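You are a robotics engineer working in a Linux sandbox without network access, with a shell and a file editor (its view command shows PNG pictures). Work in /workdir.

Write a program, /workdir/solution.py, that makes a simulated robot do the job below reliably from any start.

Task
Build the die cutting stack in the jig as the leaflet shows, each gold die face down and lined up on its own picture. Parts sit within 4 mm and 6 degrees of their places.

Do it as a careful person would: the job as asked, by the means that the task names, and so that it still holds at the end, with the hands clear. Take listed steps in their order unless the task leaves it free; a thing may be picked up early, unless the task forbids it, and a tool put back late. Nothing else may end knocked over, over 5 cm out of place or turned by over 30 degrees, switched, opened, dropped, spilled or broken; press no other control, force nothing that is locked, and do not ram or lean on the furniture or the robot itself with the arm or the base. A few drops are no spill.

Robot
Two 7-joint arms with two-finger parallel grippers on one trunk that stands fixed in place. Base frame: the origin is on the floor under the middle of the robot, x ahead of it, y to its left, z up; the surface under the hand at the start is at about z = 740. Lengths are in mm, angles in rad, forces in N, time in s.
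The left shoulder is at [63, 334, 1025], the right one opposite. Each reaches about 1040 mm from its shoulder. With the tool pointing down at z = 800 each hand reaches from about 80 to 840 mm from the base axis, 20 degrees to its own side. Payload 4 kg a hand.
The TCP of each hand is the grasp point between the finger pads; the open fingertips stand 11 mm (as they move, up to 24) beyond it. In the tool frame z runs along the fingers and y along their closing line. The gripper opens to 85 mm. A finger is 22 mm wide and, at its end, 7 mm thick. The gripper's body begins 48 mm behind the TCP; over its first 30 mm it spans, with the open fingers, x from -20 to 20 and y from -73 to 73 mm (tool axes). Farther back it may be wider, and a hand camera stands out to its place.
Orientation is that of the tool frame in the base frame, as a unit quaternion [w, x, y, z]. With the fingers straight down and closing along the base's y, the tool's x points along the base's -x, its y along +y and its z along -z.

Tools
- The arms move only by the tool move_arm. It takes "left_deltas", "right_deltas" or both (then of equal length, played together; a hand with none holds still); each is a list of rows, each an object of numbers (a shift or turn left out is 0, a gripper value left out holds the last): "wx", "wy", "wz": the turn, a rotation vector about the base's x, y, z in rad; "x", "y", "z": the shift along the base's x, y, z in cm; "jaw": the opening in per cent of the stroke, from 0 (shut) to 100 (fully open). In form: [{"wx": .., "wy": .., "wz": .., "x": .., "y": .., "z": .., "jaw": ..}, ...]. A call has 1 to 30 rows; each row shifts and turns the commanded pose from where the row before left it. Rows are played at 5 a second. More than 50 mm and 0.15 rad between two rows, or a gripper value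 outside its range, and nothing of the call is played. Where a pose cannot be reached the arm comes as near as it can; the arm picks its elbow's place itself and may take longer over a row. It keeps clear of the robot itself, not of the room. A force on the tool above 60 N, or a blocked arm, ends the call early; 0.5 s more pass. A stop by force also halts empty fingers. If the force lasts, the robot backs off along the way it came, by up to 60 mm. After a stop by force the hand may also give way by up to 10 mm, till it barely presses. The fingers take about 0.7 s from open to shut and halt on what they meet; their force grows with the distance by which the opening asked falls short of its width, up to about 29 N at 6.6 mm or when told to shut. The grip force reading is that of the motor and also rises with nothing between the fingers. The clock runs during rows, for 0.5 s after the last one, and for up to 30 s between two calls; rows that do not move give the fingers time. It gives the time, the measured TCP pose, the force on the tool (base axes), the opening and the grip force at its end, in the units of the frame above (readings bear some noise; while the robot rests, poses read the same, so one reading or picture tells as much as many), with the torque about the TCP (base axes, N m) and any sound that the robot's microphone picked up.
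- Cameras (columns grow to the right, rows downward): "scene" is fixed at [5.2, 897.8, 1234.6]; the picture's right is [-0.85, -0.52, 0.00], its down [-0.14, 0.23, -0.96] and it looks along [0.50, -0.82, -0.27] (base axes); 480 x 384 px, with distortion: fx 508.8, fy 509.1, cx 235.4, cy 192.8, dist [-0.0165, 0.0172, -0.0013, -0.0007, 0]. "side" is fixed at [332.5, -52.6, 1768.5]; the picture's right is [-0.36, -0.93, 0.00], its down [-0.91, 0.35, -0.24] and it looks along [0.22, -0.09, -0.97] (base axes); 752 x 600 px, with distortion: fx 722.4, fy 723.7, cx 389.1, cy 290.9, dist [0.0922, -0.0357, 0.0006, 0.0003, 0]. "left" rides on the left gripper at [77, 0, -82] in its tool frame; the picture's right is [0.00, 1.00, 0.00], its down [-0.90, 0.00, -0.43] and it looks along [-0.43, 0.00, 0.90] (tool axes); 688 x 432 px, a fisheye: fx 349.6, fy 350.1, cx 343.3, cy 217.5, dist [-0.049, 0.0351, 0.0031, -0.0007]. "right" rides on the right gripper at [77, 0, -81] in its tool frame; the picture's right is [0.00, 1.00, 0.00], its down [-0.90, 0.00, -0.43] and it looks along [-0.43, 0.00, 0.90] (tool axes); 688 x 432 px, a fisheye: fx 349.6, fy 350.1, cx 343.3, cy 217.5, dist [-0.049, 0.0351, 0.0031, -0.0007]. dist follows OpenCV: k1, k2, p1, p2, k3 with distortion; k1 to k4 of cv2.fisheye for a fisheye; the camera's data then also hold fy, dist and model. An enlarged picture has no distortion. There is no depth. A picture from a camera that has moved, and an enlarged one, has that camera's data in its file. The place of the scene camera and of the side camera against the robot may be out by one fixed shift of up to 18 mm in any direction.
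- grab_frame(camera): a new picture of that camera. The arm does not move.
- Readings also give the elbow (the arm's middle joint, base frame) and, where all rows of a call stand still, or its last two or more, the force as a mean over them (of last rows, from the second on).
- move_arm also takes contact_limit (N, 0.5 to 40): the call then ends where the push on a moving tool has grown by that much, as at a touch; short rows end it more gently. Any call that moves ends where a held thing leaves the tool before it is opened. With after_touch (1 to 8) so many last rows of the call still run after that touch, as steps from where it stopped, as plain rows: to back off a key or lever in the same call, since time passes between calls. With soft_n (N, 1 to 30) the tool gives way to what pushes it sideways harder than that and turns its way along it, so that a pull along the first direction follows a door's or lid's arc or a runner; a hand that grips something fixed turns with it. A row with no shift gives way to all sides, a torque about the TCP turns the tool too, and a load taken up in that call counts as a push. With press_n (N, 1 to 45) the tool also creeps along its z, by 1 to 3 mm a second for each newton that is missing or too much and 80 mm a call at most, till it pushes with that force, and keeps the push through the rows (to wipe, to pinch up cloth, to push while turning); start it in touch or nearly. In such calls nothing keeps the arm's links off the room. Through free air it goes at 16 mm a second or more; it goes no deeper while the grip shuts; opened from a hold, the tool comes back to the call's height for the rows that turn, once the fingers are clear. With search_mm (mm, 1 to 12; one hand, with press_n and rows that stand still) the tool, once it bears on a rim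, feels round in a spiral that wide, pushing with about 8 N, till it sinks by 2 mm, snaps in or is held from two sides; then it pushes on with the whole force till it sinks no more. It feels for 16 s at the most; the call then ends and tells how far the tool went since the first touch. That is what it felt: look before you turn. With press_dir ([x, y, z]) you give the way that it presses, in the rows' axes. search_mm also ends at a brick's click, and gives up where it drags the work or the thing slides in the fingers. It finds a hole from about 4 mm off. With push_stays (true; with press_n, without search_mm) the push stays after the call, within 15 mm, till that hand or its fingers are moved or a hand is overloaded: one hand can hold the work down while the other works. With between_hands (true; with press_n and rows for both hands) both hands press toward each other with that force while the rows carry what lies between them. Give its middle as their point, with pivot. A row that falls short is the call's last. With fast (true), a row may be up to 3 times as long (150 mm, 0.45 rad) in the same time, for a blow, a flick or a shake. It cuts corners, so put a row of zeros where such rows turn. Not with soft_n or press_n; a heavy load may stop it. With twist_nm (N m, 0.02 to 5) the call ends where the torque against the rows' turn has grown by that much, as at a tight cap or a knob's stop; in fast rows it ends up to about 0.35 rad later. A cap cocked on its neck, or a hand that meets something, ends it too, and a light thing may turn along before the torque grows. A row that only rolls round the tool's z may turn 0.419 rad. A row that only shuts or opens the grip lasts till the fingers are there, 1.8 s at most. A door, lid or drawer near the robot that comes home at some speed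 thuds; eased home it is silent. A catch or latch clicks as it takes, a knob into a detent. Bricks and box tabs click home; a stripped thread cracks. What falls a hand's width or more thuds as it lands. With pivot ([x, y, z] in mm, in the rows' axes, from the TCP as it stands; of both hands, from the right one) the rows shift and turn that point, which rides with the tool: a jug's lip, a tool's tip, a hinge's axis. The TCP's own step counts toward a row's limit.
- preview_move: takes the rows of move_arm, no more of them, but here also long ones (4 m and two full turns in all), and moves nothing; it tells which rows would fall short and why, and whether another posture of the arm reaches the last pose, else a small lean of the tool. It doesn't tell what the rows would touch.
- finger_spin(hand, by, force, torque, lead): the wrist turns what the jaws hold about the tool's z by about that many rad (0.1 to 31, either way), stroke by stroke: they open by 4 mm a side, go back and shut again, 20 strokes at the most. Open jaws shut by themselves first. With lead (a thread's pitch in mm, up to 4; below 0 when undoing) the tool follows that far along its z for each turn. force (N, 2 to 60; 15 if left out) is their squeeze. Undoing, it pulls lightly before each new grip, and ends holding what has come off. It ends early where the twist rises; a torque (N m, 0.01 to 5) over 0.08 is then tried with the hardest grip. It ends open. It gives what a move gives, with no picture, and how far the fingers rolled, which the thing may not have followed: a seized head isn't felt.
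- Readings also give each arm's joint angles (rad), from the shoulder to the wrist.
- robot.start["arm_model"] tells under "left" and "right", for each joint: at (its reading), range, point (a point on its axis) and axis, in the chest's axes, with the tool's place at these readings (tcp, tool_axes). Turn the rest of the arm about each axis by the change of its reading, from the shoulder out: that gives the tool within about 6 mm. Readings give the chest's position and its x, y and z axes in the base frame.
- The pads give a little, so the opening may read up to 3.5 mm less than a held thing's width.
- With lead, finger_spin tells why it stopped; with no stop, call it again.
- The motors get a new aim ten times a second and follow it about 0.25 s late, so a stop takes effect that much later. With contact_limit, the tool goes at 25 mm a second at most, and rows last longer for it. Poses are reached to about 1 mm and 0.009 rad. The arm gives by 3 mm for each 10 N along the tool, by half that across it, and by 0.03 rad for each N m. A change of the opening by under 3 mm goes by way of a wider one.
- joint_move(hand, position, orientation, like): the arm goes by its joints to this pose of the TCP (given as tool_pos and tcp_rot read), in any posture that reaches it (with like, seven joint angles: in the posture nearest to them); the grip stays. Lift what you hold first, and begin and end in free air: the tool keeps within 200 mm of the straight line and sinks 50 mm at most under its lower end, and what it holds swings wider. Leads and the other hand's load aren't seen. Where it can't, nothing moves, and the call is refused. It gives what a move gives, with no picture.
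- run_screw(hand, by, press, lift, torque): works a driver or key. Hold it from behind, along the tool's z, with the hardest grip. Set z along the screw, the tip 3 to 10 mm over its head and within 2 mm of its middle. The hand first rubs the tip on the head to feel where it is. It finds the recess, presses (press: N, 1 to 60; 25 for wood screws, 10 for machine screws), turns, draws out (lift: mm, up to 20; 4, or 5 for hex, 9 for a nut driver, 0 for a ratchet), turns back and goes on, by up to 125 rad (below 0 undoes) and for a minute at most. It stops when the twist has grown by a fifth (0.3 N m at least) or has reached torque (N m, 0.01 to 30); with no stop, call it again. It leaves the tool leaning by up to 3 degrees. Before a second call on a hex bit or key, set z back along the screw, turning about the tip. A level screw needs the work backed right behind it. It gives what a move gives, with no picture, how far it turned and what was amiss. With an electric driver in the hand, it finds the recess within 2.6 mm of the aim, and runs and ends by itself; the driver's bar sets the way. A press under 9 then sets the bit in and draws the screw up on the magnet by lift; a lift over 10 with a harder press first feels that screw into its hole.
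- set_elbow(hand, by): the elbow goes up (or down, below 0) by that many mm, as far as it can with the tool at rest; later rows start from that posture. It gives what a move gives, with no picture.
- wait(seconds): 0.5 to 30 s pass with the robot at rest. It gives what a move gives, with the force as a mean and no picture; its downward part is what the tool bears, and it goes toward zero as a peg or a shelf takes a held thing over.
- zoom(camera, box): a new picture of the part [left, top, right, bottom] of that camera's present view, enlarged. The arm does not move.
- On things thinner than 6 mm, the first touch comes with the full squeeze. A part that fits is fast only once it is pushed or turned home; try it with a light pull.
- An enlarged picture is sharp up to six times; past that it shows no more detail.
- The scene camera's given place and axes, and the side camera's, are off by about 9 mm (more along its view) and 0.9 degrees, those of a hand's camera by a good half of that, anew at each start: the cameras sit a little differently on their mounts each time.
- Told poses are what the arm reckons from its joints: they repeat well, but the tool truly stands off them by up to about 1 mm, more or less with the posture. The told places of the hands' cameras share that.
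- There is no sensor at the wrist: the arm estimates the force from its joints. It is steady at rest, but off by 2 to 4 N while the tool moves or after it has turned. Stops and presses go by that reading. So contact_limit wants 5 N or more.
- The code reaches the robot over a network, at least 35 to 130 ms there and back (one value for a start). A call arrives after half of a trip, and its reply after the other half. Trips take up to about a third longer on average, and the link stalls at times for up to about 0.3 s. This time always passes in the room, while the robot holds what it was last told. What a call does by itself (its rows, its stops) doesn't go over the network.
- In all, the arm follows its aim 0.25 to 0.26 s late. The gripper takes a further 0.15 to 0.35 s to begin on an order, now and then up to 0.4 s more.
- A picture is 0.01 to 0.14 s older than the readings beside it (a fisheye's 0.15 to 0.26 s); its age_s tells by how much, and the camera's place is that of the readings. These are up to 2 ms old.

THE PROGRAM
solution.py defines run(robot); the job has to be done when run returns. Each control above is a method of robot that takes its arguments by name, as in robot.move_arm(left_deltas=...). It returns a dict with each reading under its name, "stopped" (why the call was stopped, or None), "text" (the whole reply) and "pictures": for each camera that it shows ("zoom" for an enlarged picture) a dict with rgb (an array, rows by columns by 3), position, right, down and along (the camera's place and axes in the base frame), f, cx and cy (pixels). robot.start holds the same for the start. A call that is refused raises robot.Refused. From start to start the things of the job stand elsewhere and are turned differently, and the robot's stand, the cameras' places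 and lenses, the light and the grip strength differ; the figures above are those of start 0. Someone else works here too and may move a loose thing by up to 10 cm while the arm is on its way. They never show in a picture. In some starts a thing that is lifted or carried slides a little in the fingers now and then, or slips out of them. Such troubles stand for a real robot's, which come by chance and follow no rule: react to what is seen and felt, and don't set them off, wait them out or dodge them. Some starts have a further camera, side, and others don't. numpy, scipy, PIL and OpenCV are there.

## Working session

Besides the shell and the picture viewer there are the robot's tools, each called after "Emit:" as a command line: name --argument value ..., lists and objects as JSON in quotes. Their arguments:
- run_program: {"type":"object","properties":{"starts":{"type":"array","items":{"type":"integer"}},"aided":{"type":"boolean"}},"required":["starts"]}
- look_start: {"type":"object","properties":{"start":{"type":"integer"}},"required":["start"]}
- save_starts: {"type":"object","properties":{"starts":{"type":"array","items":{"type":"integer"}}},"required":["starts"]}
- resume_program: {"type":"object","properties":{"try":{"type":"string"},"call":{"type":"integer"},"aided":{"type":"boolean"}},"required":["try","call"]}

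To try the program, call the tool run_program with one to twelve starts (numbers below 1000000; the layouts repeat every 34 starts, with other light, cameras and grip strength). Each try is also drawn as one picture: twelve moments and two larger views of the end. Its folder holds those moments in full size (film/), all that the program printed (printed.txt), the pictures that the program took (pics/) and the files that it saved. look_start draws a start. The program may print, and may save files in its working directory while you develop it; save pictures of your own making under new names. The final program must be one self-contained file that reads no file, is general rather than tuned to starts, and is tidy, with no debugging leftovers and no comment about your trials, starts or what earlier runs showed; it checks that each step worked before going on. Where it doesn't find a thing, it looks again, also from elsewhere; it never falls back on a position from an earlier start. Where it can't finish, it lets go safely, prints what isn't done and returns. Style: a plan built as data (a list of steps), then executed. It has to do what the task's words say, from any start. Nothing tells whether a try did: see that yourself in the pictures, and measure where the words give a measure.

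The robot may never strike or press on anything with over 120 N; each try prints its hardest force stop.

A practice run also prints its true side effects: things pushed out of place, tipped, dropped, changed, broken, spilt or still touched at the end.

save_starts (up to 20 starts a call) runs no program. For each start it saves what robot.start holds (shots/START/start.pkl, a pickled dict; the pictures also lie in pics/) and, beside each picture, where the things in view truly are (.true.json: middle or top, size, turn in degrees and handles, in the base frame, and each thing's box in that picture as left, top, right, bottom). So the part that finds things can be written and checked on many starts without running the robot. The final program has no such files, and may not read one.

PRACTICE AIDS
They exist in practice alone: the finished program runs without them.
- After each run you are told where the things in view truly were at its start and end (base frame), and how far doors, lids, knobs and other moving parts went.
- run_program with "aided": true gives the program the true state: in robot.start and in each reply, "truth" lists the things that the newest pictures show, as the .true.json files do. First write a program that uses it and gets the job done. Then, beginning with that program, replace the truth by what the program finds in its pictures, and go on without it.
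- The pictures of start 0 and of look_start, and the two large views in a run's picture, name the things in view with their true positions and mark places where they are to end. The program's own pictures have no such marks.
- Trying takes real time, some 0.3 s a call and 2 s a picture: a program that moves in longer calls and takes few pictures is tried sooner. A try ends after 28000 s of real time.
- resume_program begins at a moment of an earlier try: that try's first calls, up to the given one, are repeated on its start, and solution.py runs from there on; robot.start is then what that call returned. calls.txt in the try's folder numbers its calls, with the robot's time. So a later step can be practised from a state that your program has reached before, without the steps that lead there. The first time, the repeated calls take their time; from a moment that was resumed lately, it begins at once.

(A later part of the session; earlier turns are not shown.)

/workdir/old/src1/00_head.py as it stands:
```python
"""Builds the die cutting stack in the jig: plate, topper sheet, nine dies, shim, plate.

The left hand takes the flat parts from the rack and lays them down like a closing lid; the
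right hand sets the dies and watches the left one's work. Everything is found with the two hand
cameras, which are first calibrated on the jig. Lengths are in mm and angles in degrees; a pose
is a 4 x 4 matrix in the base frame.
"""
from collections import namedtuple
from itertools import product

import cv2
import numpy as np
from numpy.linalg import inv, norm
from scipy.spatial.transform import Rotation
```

```bash
cd /workdir && ls && wc -l src/*
```

```text
my
old
pics
runs
shots
solution.py
src
start0
   15 src/00_head.py
   27 src/10_parts.py
   64 src/11_dies.py
   12 src/12_robot.py
   80 src/20_geometry.py
  155 src/30_pictures.py
   85 src/35_search.py
   91 src/40_jig.py
   51 src/42_dies.py
   67 src/44_flat.py
  235 src/50_hand.py
   62 src/60_job.py
  205 src/62_laying.py
  146 src/64_setting.py
   44 src/70_plan.py
 1339 total
```

```bash
cd /workdir && cat src/00_head.py src/10_parts.py src/12_robot.py src/20_geometry.py && head -c 2500 src/11_dies.py
```

```text
"""Builds the die cutting stack in the jig: plate, topper sheet, nine dies, shim, plate.

The left hand draws each flat part from the rack and hands it to the right hand, which lays it
down like a closing lid. The right hand also sets the dies. Everything is found with the two hand
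cameras, which are first calibrated on the jig. Lengths are in mm and angles in degrees; a pose
is a 4 x 4 matrix, in the base frame until the jig is found and in the jig's frame from then on.
"""
from collections import namedtuple
from contextlib import suppress
from itertools import product

import cv2
import numpy as np
from numpy.linalg import inv, norm
from scipy.spatial.transform import Rotation

# ---------------------------------------------------------------- the things

TABLE_Z = 740.0
WORK_CENTRE = (620.0, -80.0)

# The jig's frame: origin in the middle of the pocket's floor, x away from the red arrow, z up.
JIG_BASE, LEDGE_HEIGHT, WALL_HEIGHT, POST_HEIGHT, LEAD_IN = 8.0, 42.0, 12.0, 18.0, 4.0
POST_INNER = np.array([93.4, 56.4])
POCKET = np.array([115.4, 78.4])
POST_OUTER = np.array([123.4, 86.4])
ARROW = np.array([(-122.9, 0.0), (-97.7, 19.7), (-97.7, -19.7)])
TABLE_LEVEL, SLOT_FLOOR, RACK_LEAN = -50.0, -40.0, 1.5
PEG_TOP, PEG_RADIUS, BOARD_MARGIN = -14.0, 9.0, 33.0

# A flat part's frame: origin in its middle, x along its length, y across, z out of its face.
Flat = namedtuple("Flat", "name length width thickness green")
PLATE = Flat("green plate", 229.0, 155.0, 3.2, True)
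SHEET = Flat("topper sheet", 152.0, 152.0, 0.3, False)
SHIM = Flat("milky shim", 229.0, 155.0, 0.8, False)

DIE_THICKNESS = 0.8
PRINT_INSET = 1.0

SHEET_LEVEL = PLATE.thickness
SHIM_LEVEL = SHEET_LEVEL + SHEET.thickness + DIE_THICKNESS
TOP_LEVEL = SHIM_LEVEL + SHIM.thickness

# ---------------------------------------------------------------- the robot

SHOULDER = (63.0, 334.0, 1025.0)
WRIST_LENGTH = 309.5
EASY_STRETCH = 710.0
STROKE = 85.0
TIP_SHUT, FINGER_LINK = 24.5, 57.15
CAMERA_PITCH = 25.5
HOME = (420.0, 430.0, 1100.0)
HOME_POSTURE = (0.0, 0.3, 0.0, 1.5, 0.0, 1.3, 1.57)
PAD_WIDTH, PAD_THICKNESS, PAD_ROUNDING = 22.0, 6.6, 3.7


# ---------------------------------------------------------------- geometry

def shift(x=0.0, y=0.0, z=0.0):
    pose = np.eye(4)
    pose[:3, 3] = x, y, z
    return pose


def turn(x=0.0, y=0.0, z=0.0):
    """The pose that turns by a rotation vector given in degrees."""
    pose = np.eye(4)
    pose[:3, :3] = cv2.Rodrigues(np.radians([float(x), float(y), float(z)]))[0]
    return pose


def nudge(six):
    return shift(*six[:3]) @ turn(*six[3:6])


def about(point, rotation):
    return shift(*point) @ rotation @ inv(shift(*point))


def level_pose(x, y, z, yaw):
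    return shift(x, y, z) @ turn(z=yaw)


def rotvec(pose):
    return Rotation.from_matrix(pose[:3, :3]).as_rotvec(degrees=True)


def yaw_of(pose):
    return np.degrees(np.arctan2(pose[1, 0], pose[0, 0]))


def wrap(degrees, period=360.0):
    return (degrees + period / 2) % period - period / 2


def apart(a, b):
    """Distance in mm and angle in degrees between two poses."""
    return norm(a[:3, 3] - b[:3, 3]), norm(rotvec(inv(a) @ b))


def blend(a, b, share):
    """The pose that lies this share of the way from a to b."""
    way = inv(a) @ b
    return a @ nudge(share * np.r_[way[:3, 3], rotvec(way)])


def carry(pose, points):
    return np.asarray(points, float) @ pose[:3, :3].T + pose[:3, 3]


def unit(vectors):
    return vectors / np.maximum(norm(vectors, axis=-1, keepdims=True), 1e-9)


def at_height(points, z=0.0):
    points = np.asarray(points, float)
    return np.concatenate([points, np.full(points.shape[:-1] + (1,), z)], -1)


def segment(a, b, step, margin=0.0):
    """Edge samples along a line: rows of a point and the edge's direction."""
    a, b = np.asarray(a, float), np.asarray(b, float)
    length, way = norm(b - a), unit(b - a)
    along = np.linspace(margin, length - margin, max(2, int((length - 2 * margin) / step) + 1))
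    return np.c_[a + along[:, None] * way, np.tile(way, (len(along), 1))]


def polygon_edges(corners, step, margin=0.0):
    return np.vstack([segment(a, b, step, margin)
                      for a, b in zip(corners, np.roll(corners, -1, 0))])


def carry_edges(pose, edges):
    return np.c_[carry(pose, edges[:, :3]), edges[:, 3:] @ pose[:3, :3].T]

# The dies in the leaflet's order. picture: x, y and turn of the die's picture on the sheet.
# grip: direction and offset of a closing line at which the pads bear on three points or more.
# outline: as the die lies face down, counter-clockwise, in x, y pairs of tenths of a mm.
Die = namedtuple("Die", "picture grip outline")
DIES = {
    "tulip": Die((47.8, -47.4, -75), (8, -1), (
        -2, 217, -23, 212, -47, 197, -76, 204, -96, 198, -115, 177, -124, 143, -125, 114, -122,
        87, -109, 42, -92, 9, -76, -11, -62, -22, -39, -33, -38, -60, -46, -64, -84, -41, -101,
        -35, -120, -33, -132, -36, -142, -43, -147, -55, -149, -68, -144, -91, -134, -110, -99,
        -153, -71, -174, -37, -190, -19, -211, 1, -217, 20, -211, 38, -190, 69, -175, 105, -146,
        127, -119, 138, -101, 146, -81, 149, -64, 146, -50, 138, -39, 127, -33, 115, -31, 87,
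        -38, 47, -63, 38, -60, 38, -32, 61, -21, 79, -5, 95, 18, 107, 44, 121, 99, 121, 144, 111,
        179, 91, 200, 71, 205, 44, 198, 18, 213)),
    "butterfly": Die((47.3, 2.1, -110), (90, 0), (
        196, 144, 180, 157, 161, 165, 142, 168, 121, 167, 76, 150, 52, 133, 25, 108, 0, 119, -23,
        107, -70, 145, -92, 156, -116, 164, -152, 166, -172, 160, -186, 151, -200, 137, -207,
        123, -212, 103, -213, 84, -208, 59, -195, 30, -176, 3, -146, -27, -167, -71, -172, -96,
        -167, -127, -156, -147, -145, -156, -125, -166, -109, -168, -90, -166, -72, -160, -52,
        -148, -19, -116, 2, -120, 19, -115, 51, -146, 82, -162, 118, -167, 135, -162, 151, -152,
        167, -131, 172, -117, 174, -96, 169, -71, 147, -25, 175, 3, 195, 31, 203, 49, 211, 76,
        211, 113)),
    "wild rose": Die((47.6, 48.1, -90), (130, 0), (
        -78, 185, -94, 171, -110, 148, -133, 139, -151, 125, -164, 109, -170, 95, -174, 70, -165,
        31, -172, 9, -173, -8, -170, -28, -163, -44, -140, -69, -108, -83, -93, -104, -67, -123,
        -50, -128, -29, -129, -9, -124, 19, -111, 53, -153, 85, -179, 102, -188, 124, -195, 141,
        -196, 158, -190, 168, -181, 173, -168, 174, -153, 169, -133, 150, -97, 115, -61, 112,
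        -54, 115, -30, 134, -8, 144, 13, 147, 34, 145, 52, 134, 77, 114, 98, 111, 120, 103, 142,
        80, 166, 50, 178, 14, 177, -11, 190, -32, 196, -56, 194)),
    "bow": Die((-0.2, -48.6, -80), (90, 0), (
        185, 173, 163, 183, 144, 180, 23, 112, 11, 108, -19, 109, -148, 179, -170, 180, -190,
        167, -197, 155, -200, 141, -209, 5, -204, -17, -192, -31, -172, -39, -157, -37, -98, -20,
  
```

```bash
cd /workdir && cat src/30_pictures.py src/35_search.py src/40_jig.py src/42_dies.py src/44_flat.py
```

```text
# ---------------------------------------------------------------- pictures

def sample(image, pixels):
    """The image at fractional pixel places; zero outside of it."""
    pixels = np.nan_to_num(np.clip(pixels, -1e4, 1e4)).astype(np.float32)
    flat = pixels.reshape(len(pixels), -1, 2)
    values = cv2.remap(image, flat[..., 0], flat[..., 1], cv2.INTER_LINEAR)
    return values.reshape(pixels.shape[:-1] + image.shape[2:])


class View:
    """An undistorted picture placed in `frame`; `mount` corrects the camera's told pose."""

    def __init__(self, picture, mount=np.eye(4), frame=np.eye(4)):
        self.rgb = np.asarray(picture["rgb"], np.float32)
        self.smooth = cv2.GaussianBlur(self.rgb, (0, 0), 0.8)
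        self.focal = picture["f"]
        self.centre = np.array([picture["cx"], picture["cy"]])
        axes = np.array([picture["right"], picture["down"], picture["along"]]).T
        self.told = inv(frame) @ shift(*picture["position"]) @ turn(*rotvec(axes))
        self.pose = self.told @ mount
        self.clear = np.zeros(self.rgb.shape[:2], np.float32)
        self.clear[3:-3, 3:-3] = 1

    def project(self, points):
        local = (np.asarray(points, float) - self.pose[:3, 3]) @ self.pose[:3, :3]
        return local[..., :2] / np.maximum(local[..., 2:], 1.0) * self.focal + self.centre

    def pixels_per_mm(self, points):
        depth = (np.asarray(points, float) - self.pose[:3, 3]) @ self.pose[:3, 2]
        return self.focal / np.maximum(depth, 1.0)

    def on_level(self, pixels, z):
        rays = at_height((np.asarray(pixels, float) - self.centre) / self.focal, 1.0)
        rays = rays @ self.pose[:3, :3].T
        return self.pose[:3, 3] + rays * (z - self.pose[2, 3]) / rays[..., 2:]

    def project_edges(self, edges):
        """Pixel places of edge samples and the normals of the edges there."""
        pixels = self.project(edges[:, :3])
        way = unit(self.project(edges[:, :3] + 0.1 * edges[:, 3:]) - pixels)
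        return pixels, np.c_[-way[:, 1], way[:, 0]]

    def cover(self, solids):
        """The mask of what convex solids, each given by its corners, cover."""
        mask = np.zeros(self.clear.shape, np.uint8)
        for corners in solids:
            if carry(inv(self.pose), corners)[:, 2].max() < 5:
                continue
            pixels = np.clip(self.project(corners), -2e4, 2e4)
            hull = cv2.convexHull(np.round(pixels * 8).astype(np.int32))
            cv2.fillConvexPoly(mask, hull, 1, shift=3)
        return mask.astype(np.float32)

    def hide(self, solids):
        self.clear = self.clear * (1 - self.cover(solids))

    def sees(self, points):
        return sample(self.clear, self.project(points)) > 0.99


def silhouette(view, edges, solids):
    """Picks the edge samples on the outline of the solids; tells which normals point out."""
    mask = view.cover(solids)
    pixels, normals = view.project_edges(edges)
    ahead = sample(mask, pixels + 1.6 * normals)
    behind = sample(mask, pixels - 1.6 * normals)
    return np.where(abs(behind - ahead) > 0.9, np.sign(behind - ahead), 0)


def colour_change(slope, scale):
    return norm(slope, axis=-1)


def brightening(slope, scale):
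    return slope[..., 0] + slope[..., 1]


def fading(red, green, blue):
    """A measure for outlines seen from above, out across which this mix of colours fades."""
    return lambda slope, scale: -slope @ np.array([red, green, blue])


def stripe(width):
    """A measure that peaks in the middle of a stripe `width` mm wide."""
    def measure(slope, scale):
        half = max(1, round(width * scale / 2))
        both = -(np.roll(slope, half, 1) * np.roll(slope, -half, 1)).sum(-1)
        both[:, :half] = both[:, -half:] = 0
        return np.sqrt(np.maximum(both, 0))
    return measure


def seek_edges(view, edges, reach, strength, floor):
    """Finds the picture's strongest edge within `reach` mm across each sample."""
    pixels, normals = view.project_edges(edges)
    scale = np.median(view.pixels_per_mm(edges[:, :3]))
    span = int(np.clip(reach * scale, 2, 60)) + 2
    steps = np.arange(-span, span + 1.0)
    line = pixels[:, None] + steps[:, None] * normals[:, None]
    side = np.c_[normals[:, 1], -normals[:, 0]][:, None]
    profile = sum(sample(view.smooth, line + k * side) for k in (-1.5, 0, 1.5)) / 3
    power = strength((profile[:, 2:] - profile[:, :-2]) / 2, scale)
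    before, middle, after = power[:, :-2], power[:, 1:-1], power[:, 2:]
    peaks = (middle >= before) & (middle > after) & (middle > floor)
    peaks &= sample(view.clear, line[:, 2:-2]) > 0.99
    nearness = 1 - 0.5 * (steps[2:-2] / span) ** 2
    pick = np.arange(len(edges)), np.argmax(peaks * middle * nearness, 1)
    bend = np.minimum(before[pick] - 2 * middle[pick] + after[pick], -1e-6)
    offset = steps[2:-2][pick[1]] + (before[pick] - after[pick]) / (2 * bend)
    return peaks[pick], pixels + offset[:, None] * normals, normals


Fit = namedtuple("Fit", "values share shares")


def fit_edges(views, models, place, spread, reaches, strength=colour_change, floor=3.0):
    """Fits parameters so that modelled edges fall on the edges in the pictures.

    `models` holds the edge samples for each view and `place(values, k)` gives their pose for
    view k. The values start at zero and are expected to stay within about `spread`. The result
    tells which share of the visible samples found an edge within the last of the `reaches`.
    """
    spread = np.asarray(spread, float)
    values = np.zeros(len(spread))

    def misses(trial, matches):
        parts = []
        for k, (points, found, normals, scale) in enumerate(matches):
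            points = carry(place(trial, k), points)
            parts.append(((views[k].project(points) - found) * normals).sum(1) / scale)
        return parts

    for reach in reaches:
        matches, visible = [], []
        for k, (view, model) in enumerate(zip(views, models)):
            edges = carry_edges(place(values, k), model)
            seen = view.sees(edges[:, :3])
            good, found, normals = seek_edges(view, edges, reach, strength, floor)
            good &= seen
            matches.append((model[good, :3], found[good], normals[good],
                            view.pixels_per_mm(edges[good, :3])))
            visible.append(seen.sum())
        for _ in range(5):
            miss = np.concatenate(misses(values, matches))
            slopes = np.stack([(np.concatenate(misses(values + step, matches)) - miss) / 1e-3
                               for step in 1e-3 * np.eye(len(values))], 1)
            weighted = slopes.T / ((reach / 4) ** 2 + miss ** 2) / 10
            values = values - np.linalg.solve(weighted @ slopes + np.diag(spread ** -2),
                                              weighted @ miss + values / spread ** 2)
    hits = np.array([(abs(part) < reaches[-1]).sum() for part in misses(values, matches)])
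    counts = np.maximum(visible, [len(model) / 3 for model in models])
    return Fit(values, hits.sum() / counts.sum(), hits / counts)


Sighting = namedtuple("Sighting", "pose share")
IN_PLANE = (4, 4, 0.01, 0.01, 0.01, 6)


class Raster:
    """A square of places in the x-y plane of a pose, in which patterns are searched."""

    def __init__(self, centre, half, step):
        ticks = np.arange(-half, half + step / 2, step)
        self.places = np.stack(np.meshgrid(ticks, ticks), -1)
        self.centre, self.step = centre, step

    def picture(self, view, z=0.0):
        """The plane as seen from straight above, and where it is visible."""
        points = carry(self.centre, at_height(self.places, z))
        pixels = view.project(points)
        blur = max(0.8, 0.4 * self.step * np.median(view.pixels_per_mm(points)))
        return (sample(cv2.GaussianBlur(view.rgb, (0, 0), blur), pixels),
                sample(view.clear, pixels) > 0.99)

    def edge_maps(self, view, contrast=3.0):
        """Cosine and sine of twice the edges' direction, fading where there is no edge."""
        image, seen = self.picture(view)
        across, down = (cv2.Sobel(image, -1, *order, scale=1 / 8) for order in ((1, 0), (0, 1)))
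        maps = np.stack([(down ** 2 - across ** 2).sum(-1), -2 * (across * down).sum(-1),
                         (down ** 2 + across ** 2).sum(-1)], -1)
        maps *= cv2.erode(seen.astype(np.uint8), np.ones((5, 5)))[..., None]
        maps = cv2.GaussianBlur(maps, (0, 0), 0.7)
        return maps[..., :2] / (maps[..., 2:] + contrast ** 2)

    def correlate(self, maps, points, weights):
        """For every place, the weighted sum of the maps at the points around it."""
        cells = np.round(np.asarray(points)[:, :2] / self.step).astype(int)
        half, size = abs(cells).max(), len(self.places)
        total = np.zeros((size, size), np.float32)
        for layer, column in zip(np.moveaxis(maps, -1, 0), np.transpose(weights)):
            padded = np.pad(layer, half)
            for (x, y), weight in zip(cells + half, column):
                total += np.float32(weight) * padded[y:y + size, x:x + size]
        return total

    def match_edges(self, maps, edges, yaw):
        edges = carry_edges(turn(z=yaw), edges)
        twice = 2 * np.arctan2(edges[:, 4], edges[:, 3])
        return self.correlate(maps, edges, np.c_[np.cos(twice), np.sin(twice)] / len(edges))

    def peaks(self, score, yaws, count=1, spacing=20.0):
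        """The poses at which `score(yaw)` is highest, the best first."""
        best = np.full(self.places.shape[:2], -np.inf)
        best_yaw = np.zeros(best.shape)
        for yaw in yaws:
            scores = score(yaw)
            best_yaw[scores > best] = yaw
            best = np.maximum(best, scores)
        found = []
        for _ in range(count):
            cell = np.unravel_index(np.argmax(best), best.shape)
            found.append(Sighting(self.centre @ level_pose(*self.places[cell], 0, best_yaw[cell]),
                                  best[cell]))
            best[norm(self.places - self.places[cell], axis=-1) < spacing] = -np.inf
        return found


def fit_shape(views, edges, pose, spread=IN_PLANE, reaches=(3, 2, 1, 0.7, 0.5),
              strength=colour_change):
    """The shape's pose refined on the pictures, and the share of its outline that they show."""
    fit = fit_edges(views, [edges] * len(views), lambda values, k: pose @ nudge(values),
                    spread, reaches, strength, floor=2.0)
    return Sighting(pose @ nudge(fit.values), fit.share)


def find_shapes(view, edges, near, radius, turned, **options):
    """Sightings of a shape in the plane of the pose `near`, up to `radius` mm and `turned`
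    degrees away from that pose, the clearest first."""
    size = norm(edges[:, :2], axis=1).max()
    raster = Raster(near, radius + size, max(1.0, (radius + size) / 130))
    maps = raster.edge_maps(view)
    nearby = norm(raster.places, axis=-1) <= radius
    yaws = np.linspace(-turned, turned, 2 * int(np.radians(turned) * size / 2.2) + 3)
    peaks = raster.peaks(lambda yaw: raster.match_edges(maps, edges, yaw) * nearby, yaws,
                         count=3 + int(radius / 25), spacing=np.clip(radius / 8, 2, 20))
    return sorted((fit_shape([view], edges, peak.pose, **options) for peak in peaks),
                  key=lambda sighting: -sighting.share)


# ---------------------------------------------------------------- seeing the jig

def prism(profile, axis, start, end):
    """Corners and edge samples of a profile of (across, z) drawn out along x (0) or y (1)."""
    faces = [np.insert(np.array(profile, float), axis, at, 1) for at in (start, end)]
    edges = [polygon_edges(face, 3.0, 1.5) for face in faces]
    edges += [segment(a, b, 3.0, 1.5) for a, b in zip(*faces)]
    return np.vstack(faces), np.vstack(edges)


def jig_solids():
    """The corner posts and the arrow as convex solids, with samples of their edges."""
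    def wall(axis):
        return [(POCKET[axis], 0), (POCKET[axis], WALL_HEIGHT),
                (POCKET[axis] + LEAD_IN, POST_HEIGHT), (POST_OUTER[axis], POST_HEIGHT),
                (POST_OUTER[axis], 0)]

    foot = [(POST_INNER[1], -LEDGE_HEIGHT), (POST_INNER[1], 0),
            (POST_OUTER[1], 0), (POST_OUTER[1], -LEDGE_HEIGHT)]
    post = [prism(foot, 0, POST_INNER[0], POST_OUTER[0]),
            prism(wall(1), 0, POST_INNER[0], POST_OUTER[0]),
            prism(wall(0), 1, POST_INNER[1], POCKET[1])]
    arrow = at_height(ARROW, -LEDGE_HEIGHT)
    solids, edges = [arrow], [polygon_edges(arrow, 2.0, 2.0)]
    for (corners, samples), x, y in product(post, (1, -1), (1, -1)):
        solids.append(corners * [x, y, 1])
        edges.append(samples * [x, y, 1, x, y, 1])
    return solids, np.vstack(edges)


def spot_jig(view):
    """The jig's rough pose from its four teal posts and its red arrow, or None."""
    raster = Raster(shift(*WORK_CENTRE, TABLE_Z + JIG_BASE + LEDGE_HEIGHT), 480, 3.0)

    def tint(height, first, second, full):
        image = raster.picture(view, height)[0]
        excess = (image[..., first].min(-1) - image[..., second].max(-1)) / (image.max(-1) + 20)
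        return cv2.blur(np.clip(excess / full, 0, 1), (3, 3))[..., None]

    teal, red = tint(0, [1, 2], [0], 0.15), tint(-LEDGE_HEIGHT, [0], [1, 2], 0.5)
    x, y = (POST_INNER + POST_OUTER) / 2
    posts = np.array([(x * i, y * j, 0, 0.25 if i * j else -0.15)
                      for i, j in product((-1, 0, 1), repeat=2)])
    arrow = at_height(ARROW.mean(0, keepdims=True))

    def score(yaw):
        return (raster.correlate(teal, carry(turn(z=yaw), posts[:, :3]), posts[:, 3:])
                * raster.correlate(red, carry(turn(z=yaw), arrow), [[1.0]]))

    best, = raster.peaks(score, np.arange(-180, 180, 3))
    return best.pose if best.share > 0.5 else None


def pad_edges(gap):
    """Samples of the finger pads' outline as the hand's own camera sees it, in the tool frame."""
    tip, inner, side = tip_reach(gap), gap / 2, PAD_WIDTH / 2
    outer, corner = inner + PAD_THICKNESS, tip - PAD_ROUNDING
    corners = np.array([(side, outer, tip - 9), (side, outer, corner), (side, inner, corner),
                        (4, inner, tip - 1), (-4, inner, tip - 1), (-side, inner, corner),
                        (-side, inner, tip - 36)])
    edges = np.vstack([segment(a, b, 0.4, 1.0) for a, b in zip(corners, corners[1:])])
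    return np.vstack([edges, edges * [1, -1, 1, -1, 1, -1]])


def fit_jig(views, pad_view, pads, jig, mount):
    """Refines the jig's pose and the camera's mount together; also tells how well they fit.

    `pad_view` shows the finger pads' edges `pads`. Each view of the jig may be a little off.
    """
    solids, edges = jig_solids()
    views = [*views, pad_view]
    spread = [20, 20, 5, 0.001, 0.001, 5, 6, 6, 6, 0.7, 0.7, 0.7] + [0.4] * 3 * (len(views) - 1)

    def place(values, k):
        camera = views[k].pose
        remount = camera @ inv(nudge(values[6:])) @ inv(camera)
        if views[k] is pad_view:
            return remount
        return remount @ jig @ nudge(values) @ shift(*values[12 + 3 * k:15 + 3 * k])

    for reaches in ([12], [8], [5], [3], [2], [2, 1, 0.7]):
        models = []
        for view in views:
            view.pose = view.told @ mount
            side = silhouette(view, carry_edges(jig, edges), [carry(jig, s) for s in solids])
            models.append(np.c_[edges[:, :3], edges[:, 3:] * side[:, None]][side != 0])
        fit = fit_edges(views, models[:-1] + [pads], place, spread, reaches, brightening)
        jig, mount = jig @ nudge(fit.values), mount @ nudge(fit.values[6:])
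    return jig, mount, fit.shares


# ---------------------------------------------------------------- seeing dies and their pictures

GOLD_ON_PAPER = fading(0.5, 0.5, -1)


def die_edges(name, inset=0.0, step=1.5):
    """Samples of a die's outline, drawn in by `inset` mm."""
    edges = polygon_edges(at_height(np.reshape(DIES[name].outline, (-1, 2)) / 10), step, 0.4)
    edges[:, :2] += inset * np.c_[-edges[:, 4], edges[:, 3]]
    return edges


def picture_pose(name):
    x, y, yaw = DIES[name].picture
    return level_pose(x, y, SHEET.thickness / 2, yaw)


def print_edges(names=DIES):
    """Samples of the outlines of the printed pictures, in the sheet's frame."""
    return np.vstack([carry_edges(picture_pose(name), die_edges(name, PRINT_INSET)[::2])
                      for name in names])


def is_plain(view, name, pose):
    """A die has one colour right up to its outline, whereas its picture has a white border."""
    rim, inside, outside = (carry(pose, die_edges(name, inset)[:, :3]) for inset in (0.55, 2, -1.5))
    seen = view.sees(outside)
    rim, inside, outside = (sample(view.rgb, view.project(p))[seen] for p in (rim, inside, outside))
    return (norm(rim - inside, axis=1) < norm(rim - outside, axis=1)).sum() > 0.8 * seen.sum()


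def spot_die(view, name, near, radius, turned=180, **options):
    """The die's pose in the plane of `near`, or None if it is not seen there."""
    for seen in find_shapes(view, die_edges(name), near, radius, turned, **options):
        DEBUG('spot', name, six(inv(near) @ seen.pose)[[0, 1, 5]], seen.share, is_plain(view, name, seen.pose))
        if seen.share > 0.65 and is_plain(view, name, seen.pose):
            return seen.pose
    return None


def die_grip(name):
    """The point midway between the pads in the die's frame, with y along the closing line; the
    width between the pads there; and an opening at which they pass the die safely."""
    direction, offset = DIES[name].grip
    frame = turn(z=direction - 90) @ shift(-offset)
    x, y, _ = carry(inv(frame), die_edges(name, step=0.3)[:, :3]).T
    held, passed = y[abs(x) <= PAD_WIDTH / 2], y[abs(x) <= PAD_WIDTH / 2 + 5]
    middle = (held.min() + held.max()) / 2
    return frame @ shift(y=middle), np.ptp(held), 2 * abs(passed - middle).max() + 11


# ---------------------------------------------------------------- seeing flat parts

def rim_edges(part, inset=0.0):
    half = np.array([part.length, part.width]) / 2 - inset
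    return polygon_edges(at_height(half * [(1, 1), (-1, 1), (-1, -1), (1, -1)]), 3.0, 8.0)


def face_edges(part):
    """The edges by which a part is measured when its face is in view."""
    return print_edges() if part is SHEET else rim_edges(part)


def looks_right(views, part, pose):
    """Tells the sheet by its print, and the plates and the shim by the colour of their rim."""
    if part is SHEET:
        facing = max(views, key=lambda view: unit(carry(inv(pose), view.pose[:3, 3]))[2])
        edges = print_edges()
        return fit_shape([facing], edges[edges[:, 1] > -25], pose, (3, 3, 2, 2, 1, 1)).share > 0.6
    rim = carry(pose, rim_edges(part)[:, :3])
    rim = rim[rim[:, 2] > rim[:, 2].max() - 5]
    colours = [sample(view.rgb, view.project(rim))[view.sees(rim)] for view in views]
    green = min((np.median((c[:, 1] - c[:, 0]) / (c[:, 1] + 10)) for c in colours if len(c)),
                default=0.0)
    return green > 0.12 if part.green else green < 0.12


def fit_standing(views, part, pose, over_views=np.min):
    """Refines the pose of a part in the rack on its top edge and on the poorer of its sides."""
    edges = rim_edges(part)
    top = edges[edges[:, 1] > part.width / 2 - 1]
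    sides = [edges[(edges[:, 4] * way > 0.5) & (edges[:, 1] > -20)] for way in (1, -1)]

    def place(values, k=0):
        return pose @ about((0, part.width / 2, 0), nudge(values))

    fit = fit_edges(views * 3, [model for model in (top, *sides) for _ in views], place,
                    (10, 0.3, 5, 0.1, 3, 0.1), (10, 6, 4, 3, 3),
                    colour_change if part is SHEET else stripe(part.thickness), 2.0)
    shares = fit.shares.reshape(3, -1)
    DEBUG('standing', part.name, place(fit.values)[:3, 3], shares.ravel(), (shares[0].min() + shares[1:].max(1).min()) / 2 > 0.72 and looks_right(views, part, place(fit.values)))
    return Sighting(place(fit.values), (over_views(shares[0]) + shares[1:].max(1).min()) / 2)


def find_standing(views, part, near, radius):
    """The pose of the part of this kind that stands nearest to the jig, or None."""
    half = part.length / 2
    raster = Raster(shift(near[0], near[1], SLOT_FLOOR + part.width), radius + half, 2.5)
    maps = [raster.edge_maps(view) for view in views]
    rim = segment((-half, 0, 0), (half, 0, 0), 5.0, 4.0)
    beyond = [segment((x * (half + 5), 0, 0), (x * (half + 30), 0, 0), 5.0) for x in (1, -1)]

    def score(yaw):
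        on, *past = (np.min([raster.match_edges(m, edges, yaw) for m in maps], 0)
                     for edges in (rim, *beyond))
        return on - 0.7 * np.maximum(np.max(past, 0), 0)

    below_rim = turn(x=90 - RACK_LEAN) @ shift(y=-part.width / 2)
    sightings = [fit_standing(views, part, peak.pose @ below_rim)
                 for peak in raster.peaks(score, np.arange(-66, 67, 1.5), count=8, spacing=35)]
    poses = []
    for pose, share in sorted(sightings, key=lambda sighting: -sighting.share):
        if share > 0.72 and all(abs((inv(other) @ pose)[2, 3]) > 20 for other in poses):
            poses.append(pose)
    return min((pose for pose in poses if looks_right(views, part, pose)),
               key=lambda pose: pose[1, 3], default=None)
```

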